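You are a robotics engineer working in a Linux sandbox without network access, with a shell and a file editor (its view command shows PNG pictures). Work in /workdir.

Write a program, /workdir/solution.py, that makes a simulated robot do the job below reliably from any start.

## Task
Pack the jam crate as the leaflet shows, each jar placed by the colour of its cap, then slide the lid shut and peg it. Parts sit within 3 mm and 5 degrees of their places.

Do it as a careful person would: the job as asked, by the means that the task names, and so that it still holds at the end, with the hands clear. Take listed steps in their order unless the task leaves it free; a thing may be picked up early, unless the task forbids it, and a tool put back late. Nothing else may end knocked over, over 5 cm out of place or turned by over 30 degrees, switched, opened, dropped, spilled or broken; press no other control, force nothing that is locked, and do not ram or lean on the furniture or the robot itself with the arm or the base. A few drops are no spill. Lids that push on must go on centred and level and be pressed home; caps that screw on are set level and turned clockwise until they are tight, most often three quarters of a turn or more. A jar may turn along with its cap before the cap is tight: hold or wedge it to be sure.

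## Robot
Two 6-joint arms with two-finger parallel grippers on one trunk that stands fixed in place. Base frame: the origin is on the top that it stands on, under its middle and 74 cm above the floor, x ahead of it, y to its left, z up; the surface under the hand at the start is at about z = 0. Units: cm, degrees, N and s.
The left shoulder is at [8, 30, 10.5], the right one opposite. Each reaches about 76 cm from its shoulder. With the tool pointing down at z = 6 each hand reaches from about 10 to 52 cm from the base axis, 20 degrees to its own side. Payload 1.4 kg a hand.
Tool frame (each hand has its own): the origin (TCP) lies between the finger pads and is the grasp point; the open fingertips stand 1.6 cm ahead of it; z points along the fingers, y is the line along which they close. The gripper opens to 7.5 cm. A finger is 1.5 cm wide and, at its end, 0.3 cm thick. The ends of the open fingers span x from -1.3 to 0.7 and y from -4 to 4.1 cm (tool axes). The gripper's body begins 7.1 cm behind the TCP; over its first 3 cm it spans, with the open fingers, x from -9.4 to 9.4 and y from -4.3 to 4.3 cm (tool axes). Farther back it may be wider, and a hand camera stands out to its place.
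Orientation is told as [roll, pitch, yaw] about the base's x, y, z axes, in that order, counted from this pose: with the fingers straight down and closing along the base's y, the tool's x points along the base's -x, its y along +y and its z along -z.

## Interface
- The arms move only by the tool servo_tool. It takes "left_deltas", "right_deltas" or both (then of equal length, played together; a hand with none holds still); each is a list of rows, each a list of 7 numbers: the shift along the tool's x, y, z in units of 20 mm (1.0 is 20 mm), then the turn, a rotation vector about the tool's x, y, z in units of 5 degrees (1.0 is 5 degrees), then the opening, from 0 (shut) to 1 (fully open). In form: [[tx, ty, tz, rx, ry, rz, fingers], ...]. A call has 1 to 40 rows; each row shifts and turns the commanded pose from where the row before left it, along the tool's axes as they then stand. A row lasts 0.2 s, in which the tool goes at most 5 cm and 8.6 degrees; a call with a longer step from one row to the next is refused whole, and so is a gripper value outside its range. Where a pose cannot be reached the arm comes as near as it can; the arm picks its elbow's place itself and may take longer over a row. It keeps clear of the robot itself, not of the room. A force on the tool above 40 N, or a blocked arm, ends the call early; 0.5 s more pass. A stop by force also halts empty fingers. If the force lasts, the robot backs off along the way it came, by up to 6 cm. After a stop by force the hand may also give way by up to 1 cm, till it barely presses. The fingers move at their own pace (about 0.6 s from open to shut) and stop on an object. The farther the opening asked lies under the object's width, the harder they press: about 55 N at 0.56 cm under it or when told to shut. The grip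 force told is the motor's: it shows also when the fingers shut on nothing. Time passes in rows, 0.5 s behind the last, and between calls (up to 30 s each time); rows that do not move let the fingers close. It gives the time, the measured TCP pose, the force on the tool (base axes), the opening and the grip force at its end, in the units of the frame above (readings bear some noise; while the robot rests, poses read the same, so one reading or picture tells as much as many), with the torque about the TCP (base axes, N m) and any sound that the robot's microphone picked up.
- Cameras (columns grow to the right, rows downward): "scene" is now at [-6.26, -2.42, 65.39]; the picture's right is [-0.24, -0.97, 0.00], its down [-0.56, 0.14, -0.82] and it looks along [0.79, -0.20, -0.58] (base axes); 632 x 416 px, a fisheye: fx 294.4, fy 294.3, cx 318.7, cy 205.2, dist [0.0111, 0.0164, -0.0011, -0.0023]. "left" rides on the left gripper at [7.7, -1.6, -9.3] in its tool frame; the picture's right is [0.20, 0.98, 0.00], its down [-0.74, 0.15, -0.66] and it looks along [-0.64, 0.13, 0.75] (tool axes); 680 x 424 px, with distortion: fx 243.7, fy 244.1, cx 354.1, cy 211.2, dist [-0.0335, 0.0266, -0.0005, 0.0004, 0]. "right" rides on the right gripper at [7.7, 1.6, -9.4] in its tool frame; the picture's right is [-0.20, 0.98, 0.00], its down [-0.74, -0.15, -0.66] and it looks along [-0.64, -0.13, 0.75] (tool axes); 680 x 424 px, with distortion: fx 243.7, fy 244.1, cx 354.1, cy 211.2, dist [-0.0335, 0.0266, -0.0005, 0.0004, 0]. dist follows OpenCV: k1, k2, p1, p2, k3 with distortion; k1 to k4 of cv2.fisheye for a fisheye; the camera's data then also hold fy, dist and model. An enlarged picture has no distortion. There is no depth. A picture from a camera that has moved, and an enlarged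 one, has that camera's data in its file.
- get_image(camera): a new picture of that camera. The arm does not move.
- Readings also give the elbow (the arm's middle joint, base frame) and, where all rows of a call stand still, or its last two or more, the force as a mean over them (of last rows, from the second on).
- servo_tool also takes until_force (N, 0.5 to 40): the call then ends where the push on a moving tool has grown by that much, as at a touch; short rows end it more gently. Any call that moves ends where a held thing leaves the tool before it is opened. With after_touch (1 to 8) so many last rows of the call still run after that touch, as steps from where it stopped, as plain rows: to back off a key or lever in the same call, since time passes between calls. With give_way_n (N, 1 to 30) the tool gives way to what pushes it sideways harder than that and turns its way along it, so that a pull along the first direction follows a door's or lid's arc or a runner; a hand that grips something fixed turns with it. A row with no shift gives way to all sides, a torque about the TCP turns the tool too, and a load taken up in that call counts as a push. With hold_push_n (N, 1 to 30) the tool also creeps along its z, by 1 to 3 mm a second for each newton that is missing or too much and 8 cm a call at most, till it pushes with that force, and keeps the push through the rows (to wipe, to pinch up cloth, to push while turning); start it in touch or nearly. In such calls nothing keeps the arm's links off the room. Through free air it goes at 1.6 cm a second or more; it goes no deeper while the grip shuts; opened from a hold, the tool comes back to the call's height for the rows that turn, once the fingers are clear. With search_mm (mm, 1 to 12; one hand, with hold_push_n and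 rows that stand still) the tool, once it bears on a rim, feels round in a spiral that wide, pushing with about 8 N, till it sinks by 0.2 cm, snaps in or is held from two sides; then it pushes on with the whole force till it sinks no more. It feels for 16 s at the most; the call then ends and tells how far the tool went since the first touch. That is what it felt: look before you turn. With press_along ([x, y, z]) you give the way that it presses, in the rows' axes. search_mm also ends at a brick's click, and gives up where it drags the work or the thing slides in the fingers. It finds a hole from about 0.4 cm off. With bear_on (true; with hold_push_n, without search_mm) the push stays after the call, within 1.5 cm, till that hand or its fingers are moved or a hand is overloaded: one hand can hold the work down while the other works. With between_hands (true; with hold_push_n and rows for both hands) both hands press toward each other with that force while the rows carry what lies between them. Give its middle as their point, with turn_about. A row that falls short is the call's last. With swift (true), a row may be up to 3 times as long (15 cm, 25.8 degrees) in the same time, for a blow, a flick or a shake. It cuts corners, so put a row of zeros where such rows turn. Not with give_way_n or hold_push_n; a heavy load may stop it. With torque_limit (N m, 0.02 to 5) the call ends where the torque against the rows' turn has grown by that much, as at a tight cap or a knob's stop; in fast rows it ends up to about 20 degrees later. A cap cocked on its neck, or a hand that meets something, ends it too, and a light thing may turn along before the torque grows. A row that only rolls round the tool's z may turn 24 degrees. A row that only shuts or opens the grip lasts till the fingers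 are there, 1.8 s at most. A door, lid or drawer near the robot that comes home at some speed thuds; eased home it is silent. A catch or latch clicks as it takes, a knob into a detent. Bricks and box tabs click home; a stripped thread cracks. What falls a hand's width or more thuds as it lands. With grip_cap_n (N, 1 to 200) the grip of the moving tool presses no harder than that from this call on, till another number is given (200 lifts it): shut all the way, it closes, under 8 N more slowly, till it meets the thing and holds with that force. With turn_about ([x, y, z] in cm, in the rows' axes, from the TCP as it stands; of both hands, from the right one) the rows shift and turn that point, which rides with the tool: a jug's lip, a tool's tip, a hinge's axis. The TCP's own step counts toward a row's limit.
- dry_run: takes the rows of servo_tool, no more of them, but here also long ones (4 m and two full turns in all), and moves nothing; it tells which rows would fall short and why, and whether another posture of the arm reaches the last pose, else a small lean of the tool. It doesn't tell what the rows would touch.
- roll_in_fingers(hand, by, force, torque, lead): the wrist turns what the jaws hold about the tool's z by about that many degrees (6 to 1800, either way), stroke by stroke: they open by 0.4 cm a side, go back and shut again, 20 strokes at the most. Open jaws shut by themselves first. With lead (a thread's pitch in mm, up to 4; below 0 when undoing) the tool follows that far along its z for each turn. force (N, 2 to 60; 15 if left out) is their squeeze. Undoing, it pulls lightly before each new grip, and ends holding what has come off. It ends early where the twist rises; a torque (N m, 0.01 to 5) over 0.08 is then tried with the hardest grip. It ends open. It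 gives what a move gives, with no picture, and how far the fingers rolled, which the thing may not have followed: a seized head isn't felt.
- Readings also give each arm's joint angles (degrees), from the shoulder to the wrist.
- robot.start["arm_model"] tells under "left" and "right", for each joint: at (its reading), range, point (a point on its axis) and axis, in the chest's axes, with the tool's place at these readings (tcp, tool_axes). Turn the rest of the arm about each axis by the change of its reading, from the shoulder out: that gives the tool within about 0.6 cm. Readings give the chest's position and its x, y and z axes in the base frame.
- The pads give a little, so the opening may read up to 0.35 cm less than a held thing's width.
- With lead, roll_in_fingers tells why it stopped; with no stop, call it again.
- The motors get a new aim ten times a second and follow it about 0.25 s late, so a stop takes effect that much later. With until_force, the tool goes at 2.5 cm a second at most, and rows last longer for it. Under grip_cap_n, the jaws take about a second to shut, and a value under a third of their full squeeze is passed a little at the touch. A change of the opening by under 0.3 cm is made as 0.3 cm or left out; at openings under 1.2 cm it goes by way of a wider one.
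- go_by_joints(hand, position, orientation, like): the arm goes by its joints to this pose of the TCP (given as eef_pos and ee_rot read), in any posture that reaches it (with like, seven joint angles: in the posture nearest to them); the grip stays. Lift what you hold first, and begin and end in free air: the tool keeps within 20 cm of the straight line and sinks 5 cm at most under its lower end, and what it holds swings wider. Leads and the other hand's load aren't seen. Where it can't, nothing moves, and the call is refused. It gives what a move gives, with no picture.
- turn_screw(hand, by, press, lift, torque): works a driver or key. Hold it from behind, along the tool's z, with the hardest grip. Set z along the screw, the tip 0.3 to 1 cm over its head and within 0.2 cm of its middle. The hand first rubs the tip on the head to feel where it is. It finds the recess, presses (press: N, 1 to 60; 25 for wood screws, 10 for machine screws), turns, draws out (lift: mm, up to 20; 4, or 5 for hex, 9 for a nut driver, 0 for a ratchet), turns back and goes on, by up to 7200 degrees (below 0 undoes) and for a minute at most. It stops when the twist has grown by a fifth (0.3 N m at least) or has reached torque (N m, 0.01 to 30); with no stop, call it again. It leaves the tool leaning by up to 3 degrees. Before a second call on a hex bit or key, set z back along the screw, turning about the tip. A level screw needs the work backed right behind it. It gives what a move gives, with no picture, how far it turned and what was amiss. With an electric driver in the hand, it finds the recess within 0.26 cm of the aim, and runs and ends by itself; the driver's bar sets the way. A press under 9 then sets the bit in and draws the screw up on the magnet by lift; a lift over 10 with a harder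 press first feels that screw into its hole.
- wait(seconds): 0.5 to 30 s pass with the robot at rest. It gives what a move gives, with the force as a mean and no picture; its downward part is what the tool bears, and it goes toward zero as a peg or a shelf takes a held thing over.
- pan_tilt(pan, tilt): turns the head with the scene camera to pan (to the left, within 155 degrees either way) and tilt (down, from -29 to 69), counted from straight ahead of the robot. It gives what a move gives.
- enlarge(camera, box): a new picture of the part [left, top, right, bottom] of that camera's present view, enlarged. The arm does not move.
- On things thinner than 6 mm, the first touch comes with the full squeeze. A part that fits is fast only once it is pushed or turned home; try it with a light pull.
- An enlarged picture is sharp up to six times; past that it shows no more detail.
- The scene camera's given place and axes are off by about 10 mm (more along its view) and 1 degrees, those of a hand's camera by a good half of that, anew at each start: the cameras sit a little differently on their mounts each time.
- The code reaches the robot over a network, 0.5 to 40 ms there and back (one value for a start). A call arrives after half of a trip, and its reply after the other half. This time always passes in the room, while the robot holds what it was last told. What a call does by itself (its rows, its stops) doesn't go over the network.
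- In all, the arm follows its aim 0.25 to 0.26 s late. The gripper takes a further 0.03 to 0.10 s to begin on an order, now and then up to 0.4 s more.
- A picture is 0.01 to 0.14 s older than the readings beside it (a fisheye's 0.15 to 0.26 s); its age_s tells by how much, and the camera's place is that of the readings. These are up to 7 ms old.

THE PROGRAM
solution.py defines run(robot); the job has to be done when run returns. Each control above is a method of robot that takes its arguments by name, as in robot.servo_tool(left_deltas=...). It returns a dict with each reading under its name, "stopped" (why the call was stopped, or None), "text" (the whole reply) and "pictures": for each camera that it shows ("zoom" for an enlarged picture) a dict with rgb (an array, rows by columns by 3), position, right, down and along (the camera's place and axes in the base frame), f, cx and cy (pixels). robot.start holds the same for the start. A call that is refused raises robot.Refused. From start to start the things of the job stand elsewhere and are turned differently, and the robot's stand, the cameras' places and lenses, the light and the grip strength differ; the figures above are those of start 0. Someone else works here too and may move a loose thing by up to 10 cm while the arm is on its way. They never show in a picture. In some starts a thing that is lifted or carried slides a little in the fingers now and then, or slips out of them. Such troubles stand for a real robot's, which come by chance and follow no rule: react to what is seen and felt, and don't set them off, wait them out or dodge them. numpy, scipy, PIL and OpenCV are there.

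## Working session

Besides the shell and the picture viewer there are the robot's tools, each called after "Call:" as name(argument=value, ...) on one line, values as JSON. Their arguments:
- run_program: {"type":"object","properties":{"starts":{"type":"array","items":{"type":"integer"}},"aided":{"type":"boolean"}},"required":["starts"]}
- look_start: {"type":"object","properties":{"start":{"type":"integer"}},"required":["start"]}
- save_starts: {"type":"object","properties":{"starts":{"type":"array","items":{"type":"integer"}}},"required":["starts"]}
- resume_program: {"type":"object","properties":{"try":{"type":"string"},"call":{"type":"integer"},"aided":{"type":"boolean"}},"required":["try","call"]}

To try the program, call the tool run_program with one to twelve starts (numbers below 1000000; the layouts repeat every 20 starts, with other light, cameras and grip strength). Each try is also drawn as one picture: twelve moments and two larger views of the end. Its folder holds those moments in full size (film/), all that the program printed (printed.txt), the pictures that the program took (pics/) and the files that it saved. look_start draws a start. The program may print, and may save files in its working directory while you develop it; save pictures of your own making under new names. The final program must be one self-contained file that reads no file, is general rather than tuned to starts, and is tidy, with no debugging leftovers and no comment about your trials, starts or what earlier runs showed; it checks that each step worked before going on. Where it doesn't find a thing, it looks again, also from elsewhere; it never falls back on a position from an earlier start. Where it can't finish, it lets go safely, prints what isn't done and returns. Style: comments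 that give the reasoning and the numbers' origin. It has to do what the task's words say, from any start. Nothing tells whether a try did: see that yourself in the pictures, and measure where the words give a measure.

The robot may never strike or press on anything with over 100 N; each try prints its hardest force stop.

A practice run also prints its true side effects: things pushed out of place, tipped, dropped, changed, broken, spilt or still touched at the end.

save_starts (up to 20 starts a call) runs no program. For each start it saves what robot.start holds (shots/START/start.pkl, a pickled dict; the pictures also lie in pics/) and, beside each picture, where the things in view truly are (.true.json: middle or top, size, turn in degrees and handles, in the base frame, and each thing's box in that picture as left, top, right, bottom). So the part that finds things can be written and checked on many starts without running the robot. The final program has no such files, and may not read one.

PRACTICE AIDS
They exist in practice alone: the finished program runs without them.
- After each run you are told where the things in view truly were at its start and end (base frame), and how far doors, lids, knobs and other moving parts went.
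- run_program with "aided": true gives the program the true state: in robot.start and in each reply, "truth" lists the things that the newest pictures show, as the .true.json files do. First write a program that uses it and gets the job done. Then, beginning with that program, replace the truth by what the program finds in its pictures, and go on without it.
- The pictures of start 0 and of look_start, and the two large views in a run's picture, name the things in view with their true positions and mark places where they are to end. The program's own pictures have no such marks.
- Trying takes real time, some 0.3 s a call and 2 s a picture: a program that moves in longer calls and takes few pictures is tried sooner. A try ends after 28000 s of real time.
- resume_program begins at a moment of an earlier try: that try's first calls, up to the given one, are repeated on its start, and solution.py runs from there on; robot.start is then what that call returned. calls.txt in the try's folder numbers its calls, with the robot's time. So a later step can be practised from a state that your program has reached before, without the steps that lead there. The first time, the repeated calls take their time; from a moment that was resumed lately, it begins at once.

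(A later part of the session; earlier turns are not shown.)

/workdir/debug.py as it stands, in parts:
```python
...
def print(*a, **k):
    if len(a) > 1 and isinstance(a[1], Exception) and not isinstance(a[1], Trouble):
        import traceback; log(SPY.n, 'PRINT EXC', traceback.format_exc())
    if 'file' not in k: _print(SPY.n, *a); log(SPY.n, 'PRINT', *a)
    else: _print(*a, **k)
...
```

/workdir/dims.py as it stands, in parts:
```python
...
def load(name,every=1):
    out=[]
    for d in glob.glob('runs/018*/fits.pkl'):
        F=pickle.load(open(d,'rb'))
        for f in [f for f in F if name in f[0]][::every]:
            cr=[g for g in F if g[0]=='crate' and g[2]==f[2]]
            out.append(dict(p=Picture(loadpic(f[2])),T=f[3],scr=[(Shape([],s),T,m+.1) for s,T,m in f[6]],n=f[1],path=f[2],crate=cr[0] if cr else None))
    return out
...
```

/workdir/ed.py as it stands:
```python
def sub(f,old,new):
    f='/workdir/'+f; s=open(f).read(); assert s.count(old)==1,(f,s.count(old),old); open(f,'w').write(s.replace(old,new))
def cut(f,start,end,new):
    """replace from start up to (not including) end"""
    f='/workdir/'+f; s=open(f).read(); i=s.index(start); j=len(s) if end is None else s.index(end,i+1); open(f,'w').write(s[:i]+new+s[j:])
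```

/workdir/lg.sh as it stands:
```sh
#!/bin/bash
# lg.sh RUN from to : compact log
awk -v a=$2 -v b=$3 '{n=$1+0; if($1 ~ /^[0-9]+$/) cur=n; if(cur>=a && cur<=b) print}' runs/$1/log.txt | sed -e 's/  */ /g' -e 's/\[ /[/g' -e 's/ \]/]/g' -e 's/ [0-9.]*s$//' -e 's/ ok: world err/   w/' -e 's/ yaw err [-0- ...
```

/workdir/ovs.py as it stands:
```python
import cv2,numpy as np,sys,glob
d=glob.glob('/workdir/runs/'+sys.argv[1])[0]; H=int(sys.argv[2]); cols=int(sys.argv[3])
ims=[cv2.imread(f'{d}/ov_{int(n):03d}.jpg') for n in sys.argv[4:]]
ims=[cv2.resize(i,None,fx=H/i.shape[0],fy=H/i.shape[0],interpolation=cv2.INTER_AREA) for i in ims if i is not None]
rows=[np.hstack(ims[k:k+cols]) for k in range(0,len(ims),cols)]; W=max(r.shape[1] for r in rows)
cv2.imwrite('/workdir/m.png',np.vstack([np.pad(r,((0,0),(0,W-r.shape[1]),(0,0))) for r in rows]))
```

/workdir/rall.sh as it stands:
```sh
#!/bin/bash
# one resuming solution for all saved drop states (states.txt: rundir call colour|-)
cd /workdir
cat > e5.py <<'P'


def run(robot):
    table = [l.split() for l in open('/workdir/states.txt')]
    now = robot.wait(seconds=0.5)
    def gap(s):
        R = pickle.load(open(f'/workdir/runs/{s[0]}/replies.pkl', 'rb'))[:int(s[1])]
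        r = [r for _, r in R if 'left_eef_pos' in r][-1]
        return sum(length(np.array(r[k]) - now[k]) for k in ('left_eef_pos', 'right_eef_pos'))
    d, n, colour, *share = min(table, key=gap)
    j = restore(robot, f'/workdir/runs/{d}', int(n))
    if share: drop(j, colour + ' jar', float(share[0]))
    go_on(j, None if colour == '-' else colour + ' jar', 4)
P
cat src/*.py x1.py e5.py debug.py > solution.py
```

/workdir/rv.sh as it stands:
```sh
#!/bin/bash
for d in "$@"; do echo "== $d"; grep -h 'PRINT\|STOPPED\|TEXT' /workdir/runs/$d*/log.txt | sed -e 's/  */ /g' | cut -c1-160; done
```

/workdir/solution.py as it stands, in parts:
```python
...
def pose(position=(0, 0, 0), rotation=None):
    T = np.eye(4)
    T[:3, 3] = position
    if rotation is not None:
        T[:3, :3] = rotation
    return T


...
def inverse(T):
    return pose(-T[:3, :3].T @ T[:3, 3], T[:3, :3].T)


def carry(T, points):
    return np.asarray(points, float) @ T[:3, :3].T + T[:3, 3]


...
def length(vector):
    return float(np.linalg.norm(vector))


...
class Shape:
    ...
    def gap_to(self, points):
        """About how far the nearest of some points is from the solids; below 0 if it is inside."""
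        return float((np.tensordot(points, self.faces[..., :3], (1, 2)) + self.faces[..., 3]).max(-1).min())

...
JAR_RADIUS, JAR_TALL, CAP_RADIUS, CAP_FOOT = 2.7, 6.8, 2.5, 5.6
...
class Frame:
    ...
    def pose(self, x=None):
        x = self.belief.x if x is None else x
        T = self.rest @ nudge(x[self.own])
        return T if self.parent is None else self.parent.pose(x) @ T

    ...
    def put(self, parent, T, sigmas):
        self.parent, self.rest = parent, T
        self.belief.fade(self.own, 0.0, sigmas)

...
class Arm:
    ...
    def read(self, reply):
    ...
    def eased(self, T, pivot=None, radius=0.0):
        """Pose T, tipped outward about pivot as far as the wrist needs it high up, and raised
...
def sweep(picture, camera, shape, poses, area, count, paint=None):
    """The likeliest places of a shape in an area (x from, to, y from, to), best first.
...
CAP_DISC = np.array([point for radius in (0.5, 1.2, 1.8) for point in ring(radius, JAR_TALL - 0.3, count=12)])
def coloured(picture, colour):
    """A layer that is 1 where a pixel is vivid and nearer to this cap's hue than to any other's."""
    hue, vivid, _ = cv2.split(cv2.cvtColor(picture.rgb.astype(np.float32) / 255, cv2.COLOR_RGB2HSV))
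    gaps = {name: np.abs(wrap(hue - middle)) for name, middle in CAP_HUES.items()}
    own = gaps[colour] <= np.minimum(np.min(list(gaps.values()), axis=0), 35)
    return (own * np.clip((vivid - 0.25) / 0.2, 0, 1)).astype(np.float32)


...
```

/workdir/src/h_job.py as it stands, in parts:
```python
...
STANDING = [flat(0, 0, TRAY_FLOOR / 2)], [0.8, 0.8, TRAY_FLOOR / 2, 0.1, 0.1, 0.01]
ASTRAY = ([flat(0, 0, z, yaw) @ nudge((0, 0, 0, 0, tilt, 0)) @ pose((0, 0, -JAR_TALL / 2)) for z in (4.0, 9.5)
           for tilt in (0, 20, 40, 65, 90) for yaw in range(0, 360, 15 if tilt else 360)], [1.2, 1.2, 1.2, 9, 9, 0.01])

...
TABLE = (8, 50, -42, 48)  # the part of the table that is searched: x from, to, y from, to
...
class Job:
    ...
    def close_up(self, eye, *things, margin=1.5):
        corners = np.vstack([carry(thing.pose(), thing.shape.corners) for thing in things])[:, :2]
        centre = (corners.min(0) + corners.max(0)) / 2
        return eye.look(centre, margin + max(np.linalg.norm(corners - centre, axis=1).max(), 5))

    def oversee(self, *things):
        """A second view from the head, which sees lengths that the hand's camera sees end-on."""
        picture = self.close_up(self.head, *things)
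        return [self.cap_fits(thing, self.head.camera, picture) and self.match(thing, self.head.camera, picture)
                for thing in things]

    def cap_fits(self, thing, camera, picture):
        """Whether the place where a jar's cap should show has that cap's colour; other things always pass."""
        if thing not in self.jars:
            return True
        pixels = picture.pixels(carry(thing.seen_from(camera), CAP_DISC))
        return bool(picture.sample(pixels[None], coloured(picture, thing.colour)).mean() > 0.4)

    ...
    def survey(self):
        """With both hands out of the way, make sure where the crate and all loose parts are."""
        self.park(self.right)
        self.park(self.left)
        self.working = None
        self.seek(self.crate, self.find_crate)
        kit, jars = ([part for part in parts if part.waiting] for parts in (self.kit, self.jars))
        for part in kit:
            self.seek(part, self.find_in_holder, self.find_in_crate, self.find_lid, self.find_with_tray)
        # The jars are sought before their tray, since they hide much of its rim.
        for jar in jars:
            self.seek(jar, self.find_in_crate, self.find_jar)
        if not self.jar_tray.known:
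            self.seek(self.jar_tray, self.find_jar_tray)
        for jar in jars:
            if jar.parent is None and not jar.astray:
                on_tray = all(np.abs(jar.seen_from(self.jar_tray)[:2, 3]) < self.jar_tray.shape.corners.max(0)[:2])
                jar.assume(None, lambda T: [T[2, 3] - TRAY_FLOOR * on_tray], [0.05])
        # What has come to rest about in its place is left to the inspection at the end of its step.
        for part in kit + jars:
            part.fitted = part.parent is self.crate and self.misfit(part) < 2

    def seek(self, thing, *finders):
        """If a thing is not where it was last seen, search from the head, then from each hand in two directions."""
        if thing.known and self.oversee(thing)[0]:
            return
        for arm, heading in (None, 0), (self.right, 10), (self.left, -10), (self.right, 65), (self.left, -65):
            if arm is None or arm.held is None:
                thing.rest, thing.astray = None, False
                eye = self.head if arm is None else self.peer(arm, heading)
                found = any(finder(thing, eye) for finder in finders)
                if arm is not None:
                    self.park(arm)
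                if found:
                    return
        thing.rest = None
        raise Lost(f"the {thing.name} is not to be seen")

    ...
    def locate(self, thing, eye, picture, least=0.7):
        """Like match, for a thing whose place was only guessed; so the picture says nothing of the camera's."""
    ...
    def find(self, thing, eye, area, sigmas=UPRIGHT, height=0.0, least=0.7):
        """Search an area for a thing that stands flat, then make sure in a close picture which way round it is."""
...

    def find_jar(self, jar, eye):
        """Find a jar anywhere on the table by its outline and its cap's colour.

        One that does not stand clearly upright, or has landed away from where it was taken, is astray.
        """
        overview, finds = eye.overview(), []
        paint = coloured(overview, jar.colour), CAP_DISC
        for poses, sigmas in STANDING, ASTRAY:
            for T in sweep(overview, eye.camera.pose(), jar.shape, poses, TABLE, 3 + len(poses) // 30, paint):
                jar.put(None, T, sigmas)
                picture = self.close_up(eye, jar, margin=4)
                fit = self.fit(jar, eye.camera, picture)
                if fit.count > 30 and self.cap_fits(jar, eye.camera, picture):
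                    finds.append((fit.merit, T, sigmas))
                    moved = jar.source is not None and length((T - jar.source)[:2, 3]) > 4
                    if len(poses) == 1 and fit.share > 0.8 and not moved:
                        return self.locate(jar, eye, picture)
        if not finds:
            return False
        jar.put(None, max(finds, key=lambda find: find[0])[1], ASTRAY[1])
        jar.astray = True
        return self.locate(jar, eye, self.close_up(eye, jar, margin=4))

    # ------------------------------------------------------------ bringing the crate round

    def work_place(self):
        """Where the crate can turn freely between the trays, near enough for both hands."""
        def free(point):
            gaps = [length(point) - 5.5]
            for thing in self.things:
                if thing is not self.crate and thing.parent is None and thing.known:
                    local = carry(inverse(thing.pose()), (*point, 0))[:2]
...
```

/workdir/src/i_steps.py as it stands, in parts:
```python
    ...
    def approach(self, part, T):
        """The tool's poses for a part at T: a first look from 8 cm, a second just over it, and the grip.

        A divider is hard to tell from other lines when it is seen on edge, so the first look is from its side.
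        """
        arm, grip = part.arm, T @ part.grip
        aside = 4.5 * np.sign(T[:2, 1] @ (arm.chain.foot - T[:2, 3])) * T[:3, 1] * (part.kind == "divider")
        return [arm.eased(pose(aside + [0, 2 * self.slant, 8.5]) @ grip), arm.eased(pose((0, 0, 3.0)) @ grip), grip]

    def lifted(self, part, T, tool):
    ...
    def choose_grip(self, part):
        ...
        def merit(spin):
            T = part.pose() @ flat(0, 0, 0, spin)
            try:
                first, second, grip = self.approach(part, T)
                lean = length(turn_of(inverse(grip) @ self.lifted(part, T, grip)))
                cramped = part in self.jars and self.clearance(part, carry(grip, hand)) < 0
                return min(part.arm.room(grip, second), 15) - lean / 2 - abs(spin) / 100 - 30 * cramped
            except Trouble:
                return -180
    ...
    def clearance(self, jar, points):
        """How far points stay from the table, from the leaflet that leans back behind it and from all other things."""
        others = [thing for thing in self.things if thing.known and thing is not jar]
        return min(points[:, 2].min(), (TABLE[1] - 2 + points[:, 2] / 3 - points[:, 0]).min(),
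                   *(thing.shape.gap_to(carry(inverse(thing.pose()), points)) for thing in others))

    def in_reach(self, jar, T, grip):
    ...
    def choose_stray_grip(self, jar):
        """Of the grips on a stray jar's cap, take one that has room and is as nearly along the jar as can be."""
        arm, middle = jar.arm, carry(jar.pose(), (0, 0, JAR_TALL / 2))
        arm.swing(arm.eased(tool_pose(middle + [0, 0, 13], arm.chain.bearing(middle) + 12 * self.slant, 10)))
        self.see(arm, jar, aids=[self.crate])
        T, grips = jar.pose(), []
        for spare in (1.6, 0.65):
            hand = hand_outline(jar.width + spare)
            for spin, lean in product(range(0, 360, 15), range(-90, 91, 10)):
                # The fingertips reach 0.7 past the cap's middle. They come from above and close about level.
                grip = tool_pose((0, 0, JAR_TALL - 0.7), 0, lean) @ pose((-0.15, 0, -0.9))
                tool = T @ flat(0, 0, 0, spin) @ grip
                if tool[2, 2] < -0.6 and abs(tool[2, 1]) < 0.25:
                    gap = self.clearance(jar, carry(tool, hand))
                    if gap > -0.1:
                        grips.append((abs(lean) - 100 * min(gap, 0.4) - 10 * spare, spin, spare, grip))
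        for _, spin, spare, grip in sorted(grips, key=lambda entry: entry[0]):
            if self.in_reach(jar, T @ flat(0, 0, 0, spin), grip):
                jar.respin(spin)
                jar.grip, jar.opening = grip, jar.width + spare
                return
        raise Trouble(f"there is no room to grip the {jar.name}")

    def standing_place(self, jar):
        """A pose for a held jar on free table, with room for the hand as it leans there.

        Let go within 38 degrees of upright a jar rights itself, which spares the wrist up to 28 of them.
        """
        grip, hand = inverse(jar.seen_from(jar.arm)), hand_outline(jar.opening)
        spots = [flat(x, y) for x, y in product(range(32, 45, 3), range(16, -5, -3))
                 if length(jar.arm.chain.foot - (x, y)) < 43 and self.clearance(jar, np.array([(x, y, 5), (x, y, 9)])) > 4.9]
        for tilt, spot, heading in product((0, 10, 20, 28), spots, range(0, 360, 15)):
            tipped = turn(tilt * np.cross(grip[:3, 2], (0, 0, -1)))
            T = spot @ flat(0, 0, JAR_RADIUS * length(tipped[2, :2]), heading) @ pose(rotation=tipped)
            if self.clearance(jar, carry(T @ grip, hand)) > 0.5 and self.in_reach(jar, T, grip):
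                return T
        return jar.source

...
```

```bash
cd /workdir && ./lg.sh 052_start106 160 196 | grep -v ' go ' | head -120; ls runs/052_start106 | head -50
```

```text
 161 t=273 > bring red jar
 164 t=280 > recover
 165 t=281 > survey
 166 t=284 > seek crate 
 167 fit crate share 0.97 n 1061 odd 1.1 shift [0. -0.05 0.05 -0.01 0.09 0.1]
   w [-1.13 0.39 -0.01] 
 167 t=284 > seek lid 
 168 fit lid share 0.89 n 527 odd 3.5 shift [0.04 0.1 -0.1 -0.2 -0.14 -0.05]
   w [-0.39 0.44 -0.09] in crate [26.15 5.08 2.88] true [26.07 5.17 3.] tilt 0
 168 t=284 > seek peg 
 169 fit peg share 0.80 n 95 odd 1.3 shift [0.02 0. -0.03 -0.28 0.13 0.03]
   w [0.01 0.43 -0.04] in crate [39.26 5.25 2.23] true [39.17 5.36 2.3] tilt 0
 169 t=284 > seek red jar 
 170 fit red jar share 0.25 n 164 odd 17.1 shift [-0.64 0.58 0.13 0.05 0.03 -0.02]
170 cap red jar 0.0
 172 fit red jar share 0.33 n 238 odd 2.5 shift [-0.2 -0.73 0.31 -0.06 0.01 -0.06]
172 cap red jar 1.0
 173 fit red jar share 1.00 n 43 odd 1.9 shift [0.03 -0.05 -0.12 0.21 0.06 -0.03]
173 cap red jar 0.0
 174 fit red jar share 0.99 n 71 odd 0.8 shift [-0.31 -0.44 -0.13 -0.05 -0.04 0.]
174 cap red jar 0.0
 175 fit red jar share 0.44 n 181 odd 6.6 shift [-1.65 -1.42 -1.39 -11.07 7.19 0.]
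175 cap red jar 0.95
 176 fit red jar share 0.75 n 148 odd 3.0 shift [1.61 -1.12 0.68 -0.68 -3.37 -0.]
176 cap red jar 0.98
 177 fit red jar share 0.66 n 165 odd 11.9 shift [3.33 -2.09 1.48 -0.87 -2.42 0.01]
177 cap red jar 0.97
 178 fit red jar share 0.76 n 148 odd 6.7 shift [0.1 -1.15 -0.3 -0.79 21.65 -0.02]
178 cap red jar 0.92
 179 fit red jar share 0.62 n 167 odd 11.1 shift [2.24 -1.64 -0.28 -0.56 21.99 -0.01]
179 cap red jar 0.85
 180 fit red jar share 0.43 n 288 odd 3.3 shift [0.28 -0.96 -1.84 -5.2 -0.36 0.02]
180 cap red jar 0.97
 181 fit red jar share 0.42 n 289 odd 4.7 shift [2.25 0.71 -0.73 5.39 -4.21 0.]
181 cap red jar 1.0
 182 fit red jar share 0.43 n 256 odd 3.3 shift [1.86 0.79 -0.4 1.9 -6.14 -0.02]
182 cap red jar 0.95
 183 fit red jar share 0.91 n 274 odd 28.2 shift [2.17 0.23 -5.41 0.02 -20.1 0.03]
183 cap red jar 1.0
 184 fit red jar share 0.91 n 274 odd 28.2 shift [2.17 0.23 -5.41 0.01 -20.09 0.01]
   w [-8.97 -2.85 1.27] in crate [-17.78 -1.25 4.37] true [-21.34 5.99 3.1] tilt 90
 184 t=284 > seek purple jar 
185 cap purple jar 0.94
 185 fit purple jar share 0.98 n 39 odd 2.2 shift [-0.03 0.09 -0.02 0.18 0.12 -0.01]
   w [-1.49 0.35 -0.06] in crate [-17.98 -0.87 3.74] true [-17.98 -0.94 3.8] tilt 0
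 185 t=284 > seek yellow jar 
186 cap yellow jar 0.99
 186 fit yellow jar share 0.91 n 310 odd 1.3 shift [-0. -0.05 -0. 0.12 0.1 -0.01]
   w [-1.76 0.92 -0.07] in crate [-27.72 16.25 3.7] true [-27.68 16.17 3.8] tilt 0
 186 t=284 > seek green jar 
187 cap green jar 1.0
 187 fit green jar share 0.88 n 310 odd 0.2 shift [0.01 -0.01 -0.05 -0.01 0.06 -0.03]
   w [-1.49 0.91 -0.07] in crate [-18.9 16.72 3.69] true [-18.9 16.63 3.8] tilt 0
 187 t=284 > seek blue jar 
188 cap blue jar 1.0
 188 fit blue jar share 0.82 n 343 odd 6.1 shift [0.01 0.22 0.04 -0.11 -0.02 0.08]
   w [-1.73 0.39 -0.07] in crate [-27.31 7.49 3.71] true [-27.52 7.37 3.8] tilt 0
 188 t=284 > seek orange jar 
189 cap orange jar 1.0
 189 fit orange jar share 0.87 n 377 odd 1.0 shift [0.07 0.04 -0.11 -0.07 0.04 0.]
   w [-1.77 0.41 -0.06] in crate [-26.84 -1.35 3.74] true [-26.76 -1.4 3.8] tilt 0
189 PRINT state True False [[-0. -0. 1.]
 [22.34 21.75 1.02]]
 189 t=284 > fit_part red jar
 189 t=284 > stand_up red jar
 189 t=284 > grasp red jar
 189 t=284 > view_crate left
 191 fit crate share 0.95 n 705 odd 0.6 shift [0.02 -0.04 0.04 -0. -0.07 -0.08]
   w [-1.01 0.35 -0.] 
 192 fit crate share 0.87 n 386 odd 7.3 shift [2.52 1.66 1.13 1.97 -4.38 6.32]
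 192 fit crate share 0.87 n 389 odd 3.5 shift [2.52 1.66 1.13 1.96 -4.39 6.33] LOOSE
   w [-1.11 0.27 -0.] 
 194 fit crate share 0.86 n 456 odd 7.1 shift [-0.01 0.56 -0.45 -0.31 0.68 0.3]
 194 fit crate share 0.86 n 456 odd 3.3 shift [-0.01 0.56 -0.45 -0.32 0.68 0.3] LOOSE
   w [-1. 0.35 -0.] 
 194 fit red jar share 0.84 n 68 odd 2.4 shift [0.36 0.29 -0.69 0.02 0.01 0.]
   w [-8.63 -2.65 0.76] in crate [-17.99 -0.94 3.86] true [-21.34 5.99 3.1] tilt 90
194 PRINT grip: jar [22.67 21.95 3.92] [-0. -0. 1.] lean 0 open 6.6 tool z [0. 0. -1.] clear 0.72
 196 fit purple jar share 0.86 n 35 odd 1.6 shift [-0.06 0.09 -0.06 -0.22 -0.03 0.03]
   w [-1.51 0.37 -0.06] in crate [-18.01 -0.88 3.73] true [-17.98 -0.94 3.8] tilt 0
 196 fit yellow jar share 0.86 n 11 odd 0.9 shift [-0.05 -0.02 -0.09 -0.12 0.12 0.02]
 196 fit green jar share 0.84 n 68 odd 0.9 shift [-0.04 -0.05 -0.09 0.06 0.13 -0.07]
   w [-1.5 0.88 -0.06] in crate [-18.92 16.71 3.68] true [-18.9 16.63 3.8] tilt 0
 196 fit blue jar share 0.81 n 62 odd 12.6 shift [-0.05 0.17 0.2 0.01 0.11 -0.04]
   w [-1.7 0.46 -0.06] in crate [-27.38 7.52 3.72] true [-27.52 7.37 3.8] tilt 0
 196 fit orange jar share 0.87 n 118 odd 2.9 shift [0.04 -0.04 0.02 0.28 0.06 -0.01]
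   w [-1.75 0.41 -0.05] in crate [-26.85 -1.34 3.75] true [-26.76 -1.4 3.8] tilt 0
 196 fit red jar share 0.75 n 64 odd 2.0 shift [0.13 0.07 -0.25 -0. -0.12 -0.01]
   w [-8.62 -2.65 0.7] in crate [-17.98 -0.91 3.79] true [-21.34 5.99 3.1] tilt 90
calls.txt
ck_161.pkl
ck_164.pkl
ck_189.pkl
ck_237.pkl
ck_246.pkl
ck_291.pkl
ck_300.pkl
ck_344.pkl
ck_353.pkl
film
film.png
lags.pkl
log.txt
ov_001.jpg
ov_167.jpg
ov_168.jpg
ov_169.jpg
ov_184.jpg
ov_185.jpg
ov_186.jpg
ov_187.jpg
ov_188.jpg
ov_189.jpg
ov_191.jpg
ov_192.jpg
ov_194.jpg
ov_196.jpg
ov_198.jpg
ov_201.jpg
ov_205.jpg
ov_213.jpg
ov_214.jpg
ov_215.jpg
ov_230.jpg
ov_233.jpg
ov_234.jpg
ov_235.jpg
ov_236.jpg
ov_237.jpg
ov_238.jpg
ov_239.jpg
ov_240.jpg
ov_241.jpg
ov_242.jpg
ov_243.jpg
ov_244.jpg
ov_245.jpg
ov_246.jpg
ov_248.jpg
```

View /workdir/runs/052_start106/film.png

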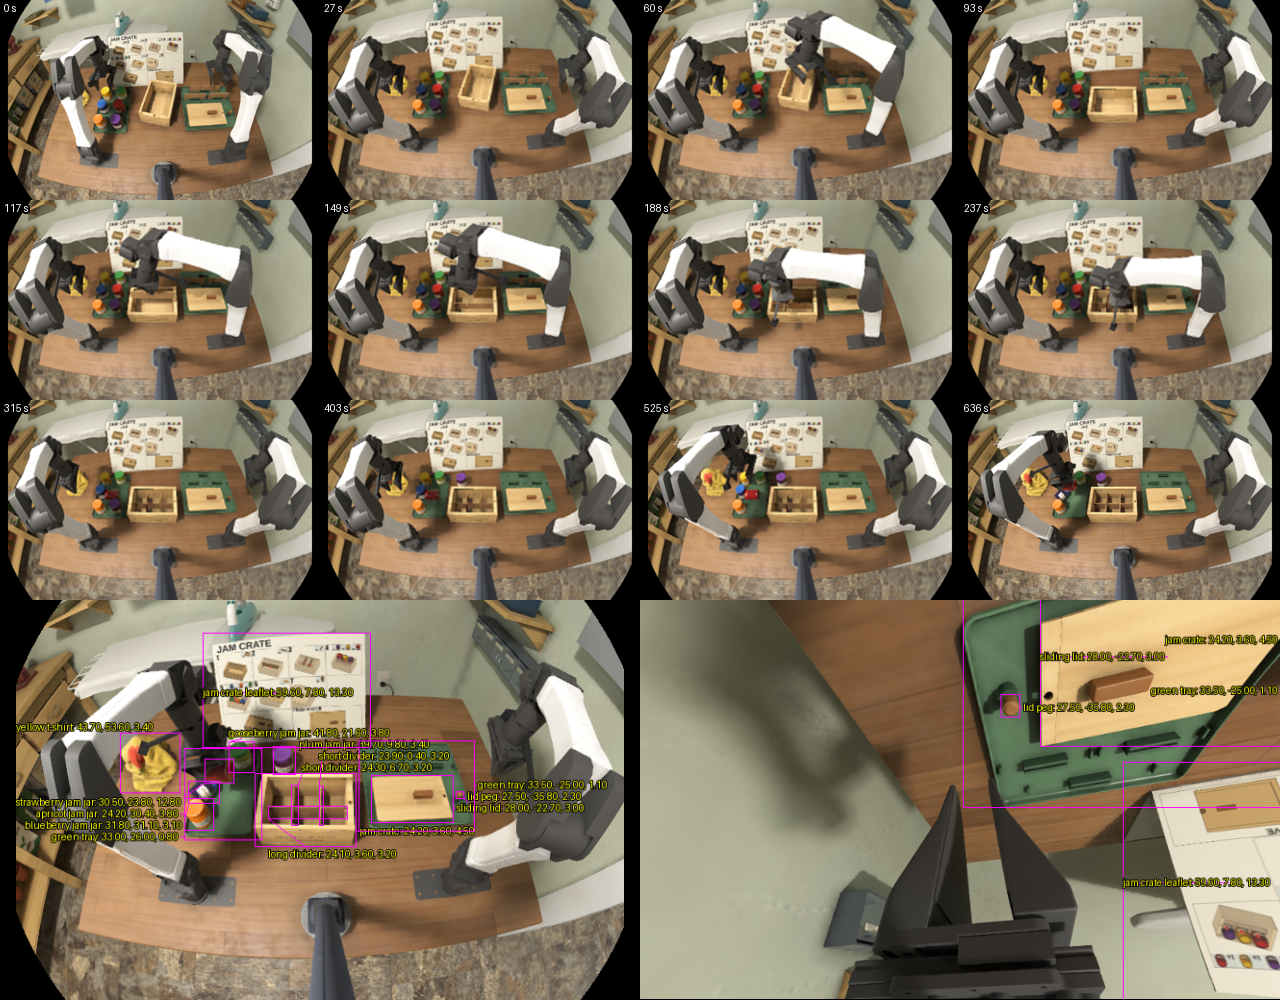

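```bash
cd /workdir && ./lg.sh 053_start107 366 398 | grep -v ' go ' | grep -v 'seek' | cut -c1-150 | head -70; python3 ovs.py 053_start107 400 2 382 397
```

```text
 366 fit lid share 0.91 n 524 odd 15.0 shift [0.2 0.27 -0.2 -0.3 -0.1 -0.19]
   w [0.13 0.5 -0.07] in crate [25.71 3.31 2.91] true [25.7 3.5 3.] tilt 0
 367 fit peg share 0.85 n 90 odd 1.4 shift [0. 0.08 -0.03 -0.16 0.16 -0.01]
   w [0.31 0.31 -0.01] in crate [38.89 2.89 2.26] true [38.7 3.1 2.3] tilt 0
 368 fit orange jar share 0.31 n 135 odd 2.4 shift [-0.23 -0.14 0.12 -0.14 -0. 0.]
368 cap orange jar 1.0
 368 fit orange jar share 0.31 n 135 odd 2.4 shift [-0.23 -0.14 0.12 -0.14 -0. 0.]
 370 fit orange jar share 0.41 n 240 odd 1.3 shift [0.21 -0.09 -0.24 0.07 -0.05 -0.02]
370 cap orange jar 1.0
 371 fit orange jar share 0.17 n 302 odd 25.4 shift [-0.54 4.27 0.27 0.12 0.02 0.23]
371 cap orange jar 1.0
 372 fit orange jar share 0.27 n 301 odd 35.4 shift [5.04 -0.55 0.21 -0.08 -0.06 -0.11]
372 cap orange jar 1.0
 373 fit orange jar share 0.58 n 207 odd 8.0 shift [-2.15 0.02 -0.75 -1.33 19.28 0.]
373 cap orange jar 0.99
 374 fit orange jar share 0.67 n 71 odd 2.1 shift [0.13 -0.32 1.19 -2.85 -8.8 -0.]
374 cap orange jar 1.0
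 375 fit orange jar share 0.88 n 270 odd 1.6 shift [0.64 -0.49 0.72 3. -7.79 0.]
375 cap orange jar 1.0
 376 fit orange jar share 0.86 n 271 odd 1.7 shift [0.76 -0.56 0.77 -0.26 -7.42 0.01]
376 cap orange jar 1.0
 377 fit orange jar share 0.86 n 262 odd 3.3 shift [0.84 0.15 0.81 8.72 -10.79 -0.01]
377 cap orange jar 1.0
 378 fit orange jar share 0.94 n 48 odd 2.7 shift [1.55 1.18 0.12 0.14 -3.06 0.01]
378 cap orange jar 1.0
 379 fit orange jar share 0.87 n 269 odd 4.3 shift [1.36 -1.11 1.04 -6.48 -9.23 -0.02]
379 cap orange jar 1.0
 380 fit orange jar share 0.59 n 207 odd 3.9 shift [0.31 0.55 -0.74 -1.68 16.21 0.]
380 cap orange jar 1.0
 381 fit orange jar share 0.86 n 272 odd 3.2 shift [1.07 -1.2 0.94 -3.47 -7.96 0.02]
381 cap orange jar 1.0
 382 fit orange jar share 0.73 n 51 odd 3.3 shift [-0.04 2.25 -0.07 -0.61 -2.01 0.01]
   w [2.53 -13.31 -0.06] in crate [0.1 1.81 4.74] true [-13.7 -0.8 4.8] tilt 13
382 PRINT state True False [[-0.01 1. 0.04]
 [26.16 -0.95 4.63]]
 382 t=500 > fit_part orange jar
 382 t=500 > stand_up orange jar
 382 t=500 > grasp orange jar
 382 t=500 > view_crate left
 384 fit crate share 0.97 n 658 odd 0.5 shift [0.05 0.01 -0.03 0.01 -0.05 -0.08]
   w [-0.08 0.45 -0.02] 
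 385 fit crate share 0.96 n 379 odd 2.5 shift [2.31 -1.08 0.7 -1.76 -4.11 0.43]
   w [-0.09 0.45 -0.02] 
 387 fit crate share 0.97 n 379 odd 1.1 shift [-0.11 -0.1 -0.21 -0.34 0.24 0.14]
   w [-0.11 0.46 -0.02] 
 387 fit orange jar share 0.65 n 76 odd 3.0 shift [-0.21 0.28 0.06 -0.09 0.35 -0.]
387 PRINT Trouble Lost('the orange jar is not where it should be')
 387 t=555 > recover
 387 t=555 > survey
 389 fit crate share 0.97 n 973 odd 0.4 shift [0.03 0.01 -0.01 0.06 -0.04 0.01]
   w [-0.11 0.46 -0.02] 
 390 fit lid share 0.91 n 524 odd 9.2 shift [0.17 0.22 -0.19 -0.17 -0.1 -0.13]
   w [0.14 0.5 -0.06] in crate [25.71 3.36 2.91] true [25.7 3.5 3.] tilt 0
 391 fit peg share 0.85 n 90 odd 0.9 shift [-0.01 0.04 -0.02 -0.08 0.15 -0.02]
   w [0.31 0.33 -0.01] in crate [38.88 2.93 2.25] true [38.7 3.1 2.3] tilt 0
392 cap orange jar 1.0
 392 fit orange jar share 0.66 n 113 odd 1.8 shift [0.48 -0.46 0.02 -0.13 0.24 -0.03]
   w [2.89 -13.25 -0.55] in crate [0.04 2.2 4.25] true [-13.7 -0.8 4.8] tilt 13
392 PRINT state True False [[-0.01 1. 0.03]
 [26.53 -0.89 4.15]]
 392 t=561 > fit_part orange jar
 392 t=561 > stand_up orange jar
 392 t=561 > grasp orange jar
 392 t=561 > view_crate left
 394 fit crate share 0.98 n 684 odd 0.3 shift [0.03 0.02 -0.04 0.01 -0.06 -0.03]
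   w [-0.11 0.46 -0.02] 
 395 fit crate share 0.93 n 368 odd 2.4 shift [2.27 -0.81 0.82 -1.42 -3.97 0.57]
   w [-0.12 0.45 -0.02] 
 397 fit crate share 0.87 n 429 odd 4.9 shift [0.01 -0.24 -0.15 -0.51 0.04 -0.24]
 397 fit crate share 0.87 n 429 odd 2.5 shift [0.01 -0.24 -0.15 -0.53 0.03 -0.25] LOOSE
```

View /workdir/m.png

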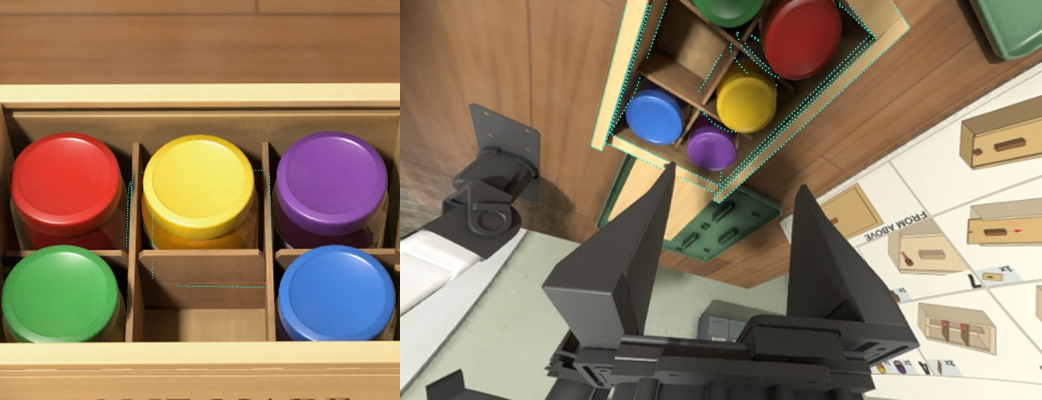

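```bash
cd /workdir && cat > /tmp/q.py <<'P'
import pickle,sys,numpy as np
R=pickle.load(open(f'runs/{sys.argv[1]}/replies.pkl','rb')); off=int(sys.argv[2]); last={}
for i,(n,r) in enumerate(R):
    t=r.get('truth')
    if isinstance(t,dict): t=t.get('things')
    for x in t or []:
        if 'jar' in x['name'] or x['name']=='jam crate':
            c=np.array(x['centre']); k=x['name']
            if k in last and np.linalg.norm(c-last[k])>0.4: print(off+i,n,k[:8],last[k],'->',c,x.get('tilt'))
            last[k]=c
P
python3 /tmp/q.py 052_start106 161 | grep -v 'strawb\|plum' | head; ./lg.sh 052_start106 354 372 | cut -c1-150 | grep -v ' w \['; cat ed.py
```

```text
361 servo_tool blueberr [33.1 30.8  3.8] -> [33.9 30.6  4.5] 29
363 servo_tool blueberr [33.9 30.6  4.5] -> [33.5 31.   3. ] 90
369 servo_tool blueberr [33.5 31.   3. ] -> [32.5 31.1  3. ] 90
370 servo_tool blueberr [32.5 31.1  3. ] -> [32.  31.1  3.1] 90
 355 fit crate share 0.95 n 711 odd 1.1 shift [0.01 -0.05 0.05 -0. -0.06 -0.11]
 356 fit crate share 0.87 n 384 odd 7.2 shift [2.48 1.73 1.13 2.1 -4.4 6.28]
 356 fit crate share 0.87 n 384 odd 3.5 shift [2.48 1.73 1.13 2.1 -4.4 6.28] LOOSE
 358 fit crate share 0.94 n 203 odd 13.3 shift [0.55 0.66 -0.64 -0.53 0.17 0.26]
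 358 fit crate share 0.94 n 206 odd 9.6 shift [0.56 0.7 -0.68 -0.46 0.24 0.35] LOOSE
 358 fit red jar share 0.85 n 76 odd 5.2 shift [-0.83 0.56 -0.26 0.15 0.1 -0.02]
358 PRINT grip: jar [29.84 25.43 2.97] [-0.05 1. 0.07] lean -80 open 6.6 tool z [-0. -0.11 -0.99] clear 0.09
 360 fit purple jar share 0.89 n 48 odd 2.8 shift [-0.08 0.46 -0.05 0.45 0.21 -0.]
 360 fit yellow jar share 0.73 n 135 odd 2.7 shift [0.01 0.05 0.19 0.3 -0.34 -0.02]
 360 fit green jar share 0.94 n 52 odd 1.1 shift [-0.01 0.06 0.06 -0. -0.07 0.04]
 360 fit blue jar share 0.81 n 142 odd 13.5 shift [-0.07 0.23 0.11 0.33 -0. -0.05]
 360 fit orange jar share 0.85 n 158 odd 9.8 shift [-0.04 -0.15 0.05 0.08 0.09 0.2]
 360 fit red jar share 0.67 n 68 odd 3.4 shift [0.03 -0.04 -0.08 -0.31 -0.24 -0.01]
 361 go left [29.68 28.02 7.11] miss [1.52 -0.25 0.79] [-0.53 -4.34 -0.59] F [-0.3 1.7 4.5] gap 6.6
 362 fit red jar share 0.65 n 74 odd 5.6 shift [0.07 0.04 -0.23 -0.13 -0.02 -0.04]
 363 go left [29.67 28. 4.12] miss [0.41 -0.26 -0.01] [-0.78 -0.9 -0.02] F [0.4 -0.4 2.1] gap 6.6
 364 go left [29.67 28. 4.12] miss [0.37 -0.08 0.] [-0.43 -0.75 -0.25] F [0. -1.6 0.7] gap 6.6
 365 go left [29.67 28. 4.12] miss [0.34 -0.18 0.02] [-0.52 -0.76 -0.34] F [2.2 -0.8 0.] gap 6.6
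 366 go left [29.67 28. 4.12] miss [0.34 -0.14 0.02] [-0.54 -0.66 -0.25] F [0.9 -1.4 0.6] gap 6.6
 367 go left [29.67 28. 4.12] miss [0.34 -0.15 -0.01] [-0.52 -0.76 -0.24] F [2.2 -0.4 2.2] gap 6.6
 368 fit red jar share 0.72 n 95 odd 5.0 shift [0.22 -0.04 0.05 0.02 0.18 -0.06]
 369 t=633 > lift red jar
 370 go left [29.98 27.92 6.52] miss [-0.4 0.03 -0.37] [0.25 0.93 -0.3] F [-3.8 0.2 -5.9] gap 4.92
 371 go left [29.58 27.95 14.02] miss [-0.42 0.05 -0.22] [0.12 1.11 -0.01] F [0. -0.3 -5.6] gap 4.92
 372 fit red jar share 0.50 n 138 odd 22.3 shift [0.18 -0.12 -0.09 -0.44 0.69 -0.04]
 372 fit red jar share 0.67 n 126 odd 18.0 shift [0.27 -0.27 -1.01 -2.08 -3.77 0.03] LOOSE
372 PRINT Trouble Lost('the red jar is not where it should be')
real time 619
def sub(f,old,new):
    f='/workdir/'+f; s=open(f).read(); assert s.count(old)==1,(f,s.count(old),old); open(f,'w').write(s.replace(old,new))
def cut(f,start,end,new):
    """replace from start up to (not including) end"""
    f='/workdir/'+f; s=open(f).read(); i=s.index(start); j=len(s) if end is None else s.index(end,i+1); open(f,'w').write(s[:i]+new+s[j:])
```

```bash
cd /workdir && cat > /tmp/p.py <<'P'
import sys; sys.path.insert(0,'/workdir')
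from ed import *
cut('src/h_job.py','    def find_jar(self, jar, eye):','    # ------------------------------------------------------------ bringing the crate round','''    def find_jar(self, jar, eye):
        """Find a jar anywhere on the table by its outline and its cap's colour.

        One that does not stand clearly upright, or has landed away from where it was taken, is astray.
        """
        overview, finds = eye.overview(), []
        paint = coloured(overview, jar.colour), CAP_DISC
        for poses, sigmas in STANDING, ASTRAY:
            for guess in sweep(overview, eye.camera.pose(), jar.shape, poses, TABLE, 3 + len(poses) // 30, paint):
                jar.put(None, guess, sigmas)
                picture = self.close_up(eye, jar, margin=4)
                fit = self.fit(jar, eye.camera, picture)
                T = eye.camera.pose() @ fit.pose
                jar.put(None, T, sigmas)
                # The fit may have strayed onto a neighbour; nothing else can be near a jar's axis.
                alone = self.clearance(jar, carry(T, [(0, 0, z) for z in (2.0, 3.4, 4.8)])) > 1.2
                if alone and self.cap_fits(jar, eye.camera, picture):
                    # A few edge points may fit by chance, so the share above clutter's is weighed by their number.
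                    finds.append(((fit.share - 0.5) * np.sqrt(fit.count), T))
                    moved = jar.source is not None and length((T - jar.source)[:2, 3]) > 4
                    if len(poses) == 1 and fit.share > 0.8 and fit.count > 30 and not moved:
                        return self.locate(jar, eye, picture)
        if not finds:
            return False
        jar.put(None, max(finds, key=lambda find: find[0])[1], ASTRAY[1])
        jar.astray = True
        return self.locate(jar, eye, self.close_up(eye, jar, margin=4))

''')
sub('src/h_job.py','''        # The jars are sought before their tray, since they hide much of its rim.
        for jar in jars:
''','''        # The jars are sought before their tray, since they hide much of its rim. One that fell may have moved others.
        for jar in [jar for jar in jars if not self.still_there(jar)]:
''')
sub('src/h_job.py','''    def seek(self, thing, *finders):
        """If a thing is not where it was last seen, search from the head, then from each hand in two directions."""
        if thing.known and self.oversee(thing)[0]:
            return
''','''    def still_there(self, thing):
        """Whether the head sees a thing where it was last; if not, that place is forgotten."""
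        if thing.known and not self.oversee(thing)[0]:
            thing.rest = None
        return thing.known

    def seek(self, thing, *finders):
        """If a thing is not where it was last seen, search from the head, then from each hand in two directions."""
        if self.still_there(thing):
            return
''')
sub('src/h_job.py','for z in (4.0, 9.5)\n','for z in (3.8, 6.8, 9.8)\n')
sub('src/i_steps.py','''        """How far points stay from the table, from the leaflet that leans back behind it and from all other things."""
        others = [thing for thing in self.things if thing.known and thing is not jar]
        return min(points[:, 2].min(), (TABLE[1] - 2 + points[:, 2] / 3 - points[:, 0]).min(),
                   *(thing.shape.gap_to(carry(inverse(thing.pose()), points)) for thing in others))
''','''        """How far points stay from the table and from all things but this jar."""
        others = [thing for thing in self.things if thing.known and thing is not jar]
        return min(points[:, 2].min(), *(thing.shape.gap_to(carry(inverse(thing.pose()), points)) for thing in others))

    def hand_clearance(self, jar, points):
        """The hand also has to spare the leaflet, which leans back from the far edge of the work."""
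        return min(self.clearance(jar, points), (TABLE[1] - 2 + points[:, 2] / 3 - points[:, 0]).min())
''')
sub('src/i_steps.py','self.clearance(part, carry(grip, hand))','self.hand_clearance(part, carry(grip, hand))')
sub('src/i_steps.py','gap = self.clearance(jar, carry(tool, hand))','gap = self.hand_clearance(jar, carry(tool, hand))')
sub('src/i_steps.py','and self.clearance(jar, np.array([(x, y, 5)','and self.hand_clearance(jar, np.array([(x, y, 5)')
sub('src/i_steps.py','if self.clearance(jar, carry(T @ grip, hand))','if self.hand_clearance(jar, carry(T @ grip, hand))')
sub('src/i_steps.py','''        return [arm.eased(pose(aside + [0, 2 * self.slant, 8.5]) @ grip), arm.eased(pose((0, 0, 3.0)) @ grip), grip]
''','''        # A fallen jar may lie deep between others; the fingers stay over those until they go straight down.
        rise = max(3.0, JAR_TALL + 3 - grip[2, 3]) if part.astray else 3.0
        return [arm.eased(pose(aside + [0, 2 * self.slant, rise + 5.5]) @ grip), arm.eased(pose((0, 0, rise)) @ grip), grip]
''')
P
python3 /tmp/p.py && ./rall.sh && python3 -c "import ast;ast.parse(open('solution.py').read())"
```

```text
(no output)
```

Call:
resume_program(try="037_start106", call=161, aided=true)

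```text
start 106: the program ran to its end; ended at 628 s after 197 calls; force stops 0; side effects: none; picture: runs/056_start106/film.png
truly, at the start (base frame, cm): jam crate middle [34.6, 0.9, 4.5], turned 166.0 degrees; long divider middle [44.0, -25.0, 3.0], turned -90.0 degrees; short divider middle [38.5, -18.2, 3.0], turned -90.0 degrees; short divider middle [38.5, -31.8, 3.0], turned -90.0 degrees; strawberry jam jar middle [33.0, 21.6, 3.8], turned -125.0 degrees; quince jam jar middle [41.8, 30.4, 3.8], turned -111.0 degrees; plum jam jar middle [24.2, 21.6, 3.8], turned -97.0 degrees; gooseberry jam jar middle [41.8, 21.6, 3.8], turned -83.0 degrees; apricot jam jar middle [24.2, 30.4, 3.8], turned -69.0 degrees; blueberry jam jar middle [33.0, 30.4, 3.8], turned -55.0 degrees; sliding lid middle [28.0, -22.8, 3.0], turned -90.0 degrees; lid peg middle [27.5, -35.8, 2.3], turned -90.0 degrees; green tray middle [33.0, 26.0, 0.8], turned -90.0 degrees; green tray middle [33.5, -25.0, 1.1], turned -90.0 degrees; yellow t-shirt middle [43.7, 53.6, 3.4], its own corners (two of the hem, then the upper outer ends) [[43.7, 46.7, 0.2], [43.7, 52.4, 0.1], [53.0, 56.5, 0.1], [35.5, 47.7, 0.5]], the middle of its top edge [44.2, 62.7, 0.2], 21% lying open; jam crate leaflet middle [59.6, 7.8, 13.3], turned -88.0 degrees
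truly, at the end (base frame, cm): jam crate middle [24.3, 3.7, 4.5], turned -93.0 degrees; long divider middle [24.4, 3.7, 3.2], turned -93.0 degrees; short divider middle [24.5, 6.8, 3.2], turned 173.0 degrees; short divider middle [24.2, 0.6, 3.2], turned -3.0 degrees; strawberry jam jar middle [27.6, 9.7, 4.0], turned 0.0 degrees; quince jam jar middle [41.8, 30.4, 3.8], turned -111.0 degrees; plum jam jar middle [23.2, 21.3, 3.8], turned -96.0 degrees; gooseberry jam jar middle [41.8, 21.4, 3.8], turned -82.0 degrees; apricot jam jar middle [24.2, 30.4, 3.8], turned -69.0 degrees; blueberry jam jar middle [33.0, 30.6, 3.8], turned -54.0 degrees; sliding lid middle [28.0, -22.7, 3.0], turned -90.0 degrees; lid peg middle [27.5, -35.8, 2.3], turned -90.0 degrees; green tray middle [33.5, -25.0, 1.1], turned -90.0 degrees; green tray middle [33.0, 26.0, 0.8], turned -90.0 degrees; jam crate leaflet middle [59.6, 7.8, 13.3], turned -88.0 degrees
```

Call:
resume_program(try="037_start107", call=359, aided=true)

```text
start 107: the program ran to its end; ended at 636 s after 93 calls; force stops 0; side effects: none; picture: runs/057_start107/film.png
truly, at the start (base frame, cm): jam crate middle [37.4, 3.0, 4.5], turned -89.0 degrees; long divider middle [43.8, -25.8, 3.0], turned -90.0 degrees; short divider middle [38.3, -19.1, 3.0], turned -90.0 degrees; short divider middle [38.4, -32.7, 3.0], turned -90.0 degrees; strawberry jam jar middle [33.0, 21.6, 3.8], turned -125.0 degrees; quince jam jar middle [41.8, 30.4, 3.8], turned -111.0 degrees; plum jam jar middle [24.2, 21.6, 3.8], turned -97.0 degrees; gooseberry jam jar middle [41.8, 21.6, 3.8], turned -83.0 degrees; apricot jam jar middle [24.2, 30.4, 3.8], turned -69.0 degrees; blueberry jam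 jar middle [33.0, 30.4, 3.8], turned -55.0 degrees; sliding lid middle [27.8, -23.7, 3.0], turned -90.0 degrees; lid peg middle [27.4, -36.8, 2.3], turned -90.0 degrees; green tray middle [33.0, 26.0, 0.8], turned -90.0 degrees; green tray middle [33.3, -25.9, 1.1], turned -90.0 degrees; yellow t-shirt middle [43.7, 53.6, 3.4], its own corners (two of the hem, then the upper outer ends) [[43.7, 46.7, 0.2], [43.7, 52.4, 0.1], [53.0, 56.5, 0.1], [35.5, 47.7, 0.5]], the middle of its top edge [44.2, 62.7, 0.2], 21% lying open; jam crate leaflet middle [59.1, 5.0, 13.3], turned -90.0 degrees
truly, at the end (base frame, cm): jam crate middle [24.3, 2.0, 4.5], turned -90.0 degrees; long divider middle [24.3, 2.0, 3.2], turned -90.0 degrees; short divider middle [24.4, 5.1, 3.2], turned -180.0 degrees; short divider middle [24.4, -1.0, 3.2], turned 1.0 degrees; strawberry jam jar middle [27.4, 8.3, 4.0], turned 101.0 degrees; quince jam jar middle [27.2, 2.2, 4.0], turned -110.0 degrees; plum jam jar middle [27.4, -3.9, 4.0], turned -97.0 degrees; gooseberry jam jar middle [21.4, 8.1, 4.0], turned -8.0 degrees; apricot jam jar middle [21.3, 1.9, 4.0], turned -49.0 degrees; blueberry jam jar middle [21.4, -4.1, 4.0], turned -56.0 degrees; sliding lid middle [27.9, -23.7, 3.0], turned -90.0 degrees; lid peg middle [27.5, -36.7, 2.3], turned -90.0 degrees; green tray middle [33.5, -25.9, 1.1], turned -90.0 degrees; green tray middle [33.0, 26.0, 0.8], turned -90.0 degrees; jam crate leaflet middle [59.1, 5.0, 13.3], turned -90.0 degrees
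```

Call:
resume_program(try="037_start100", call=196, aided=true)

```text
start 100: the program ran to its end; ended at 426 s after 78 calls; force stops 0; side effects: none; picture: runs/058_start100/film.png
truly, at the start (base frame, cm): jam crate middle [37.3, 1.9, 4.5], turned -94.0 degrees; long divider middle [44.0, -25.0, 3.0], turned -90.0 degrees; short divider middle [38.5, -18.2, 3.0], turned -90.0 degrees; short divider middle [38.5, -31.8, 3.0], turned -90.0 degrees; strawberry jam jar middle [31.2, 21.9, 3.8], turned -123.0 degrees; quince jam jar middle [39.7, 31.0, 3.8], turned -109.0 degrees; plum jam jar middle [22.4, 21.7, 3.8], turned -95.0 degrees; gooseberry jam jar middle [40.0, 22.2, 3.8], turned -81.0 degrees; apricot jam jar middle [22.1, 30.5, 3.8], turned -67.0 degrees; blueberry jam jar middle [30.9, 30.7, 3.8], turned -53.0 degrees; sliding lid middle [28.0, -22.8, 3.0], turned -90.0 degrees; lid peg middle [27.5, -35.8, 2.3], turned -90.0 degrees; green tray middle [33.5, -25.0, 1.1], turned -90.0 degrees; green tray middle [31.1, 26.3, 0.8], turned -88.0 degrees; yellow t-shirt middle [43.7, 53.6, 3.4], its own corners (two of the hem, then the upper outer ends) [[43.7, 46.7, 0.2], [43.7, 52.4, 0.1], [53.0, 56.5, 0.1], [35.5, 47.7, 0.5]], the middle of its top edge [44.2, 62.7, 0.2], 21% lying open; jam crate leaflet middle [59.2, 8.4, 13.3], turned -88.0 degrees
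truly, at the end (base frame, cm): jam crate middle [24.0, 3.3, 4.5], turned -90.0 degrees; long divider middle [24.0, 3.2, 3.2], turned -90.0 degrees; short divider middle [23.9, 6.2, 3.2], turned -172.0 degrees; short divider middle [24.0, 0.1, 3.2], turned 166.0 degrees; strawberry jam jar middle [27.0, 9.6, 4.1], turned 59.0 degrees; quince jam jar middle [39.7, 31.0, 3.8], turned -109.0 degrees; plum jam jar middle [27.0, 3.2, 6.7], turned 149.0 degrees; gooseberry jam jar middle [40.0, 22.2, 3.8], turned -81.0 degrees; apricot jam jar middle [22.1, 30.5, 3.8], turned -67.0 degrees; blueberry jam jar middle [30.9, 30.7, 3.8], turned -53.0 degrees; sliding lid middle [28.0, -22.8, 3.0], turned -90.0 degrees; lid peg middle [27.5, -35.8, 2.3], turned -90.0 degrees; green tray middle [33.5, -25.0, 1.1], turned -90.0 degrees; green tray middle [31.1, 26.3, 0.8], turned -88.0 degrees; jam crate leaflet middle [59.2, 8.4, 13.3], turned -88.0 degrees
```

```bash
cd /workdir && ./rv.sh 056 057 058
```

```text
== 056
231 PRINT state True False [[-0.02 1. 0.01]
236 PRINT grip: jar [28.92 24.89 3.27] [-0.01 1. 0.01] lean -90 open 6.6 tool z [ 0. 0.01 -1. ] clear 0.43
253 PRINT Trouble Lost('the red jar does not come free')
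282 PRINT state True False [[-0.04 1. 0.06]
287 PRINT grip: jar [30.02 25.2 2.62] [-0.04 1. 0.06] lean -80 open 6.6 tool z [-0. -0.11 -0.99] clear 0.44
297 PRINT stand at [38. 10. 1.26] tilt 28 heading 75 in hand [ 0.66 -0.02 6.07] lean -82
357 PRINT done
== 057
360 TEXT ['heard: thud']
385 PRINT state True False [[ 0.01 -0.25 0.97]
390 PRINT grip: jar [24.26 16.14 4.68] [ 0. -0.25 0.97] lean -10 open 6.6 tool z [-0.05 0.08 -0.99] clear 0.55
400 PRINT stand at [38. 10. 0.] tilt 0 heading 30 in hand [ 0.21 -0. 7.01] lean -11
451 PRINT done
== 058
226 PRINT state True False [[-0.19 -0.83 -0.52]
231 PRINT Trouble Trouble('there is no room to grip the purple jar')
240 PRINT state True False [[-0.18 -0.83 -0.53]
245 PRINT Trouble Trouble('there is no room to grip the purple jar')
254 PRINT state True False [[-0.18 -0.83 -0.53]
259 PRINT Trouble Trouble('there is no room to grip the purple jar')
268 PRINT state True False [[-0.18 -0.83 -0.53]
273 PRINT Trouble Trouble('there is no room to grip the purple jar')
```

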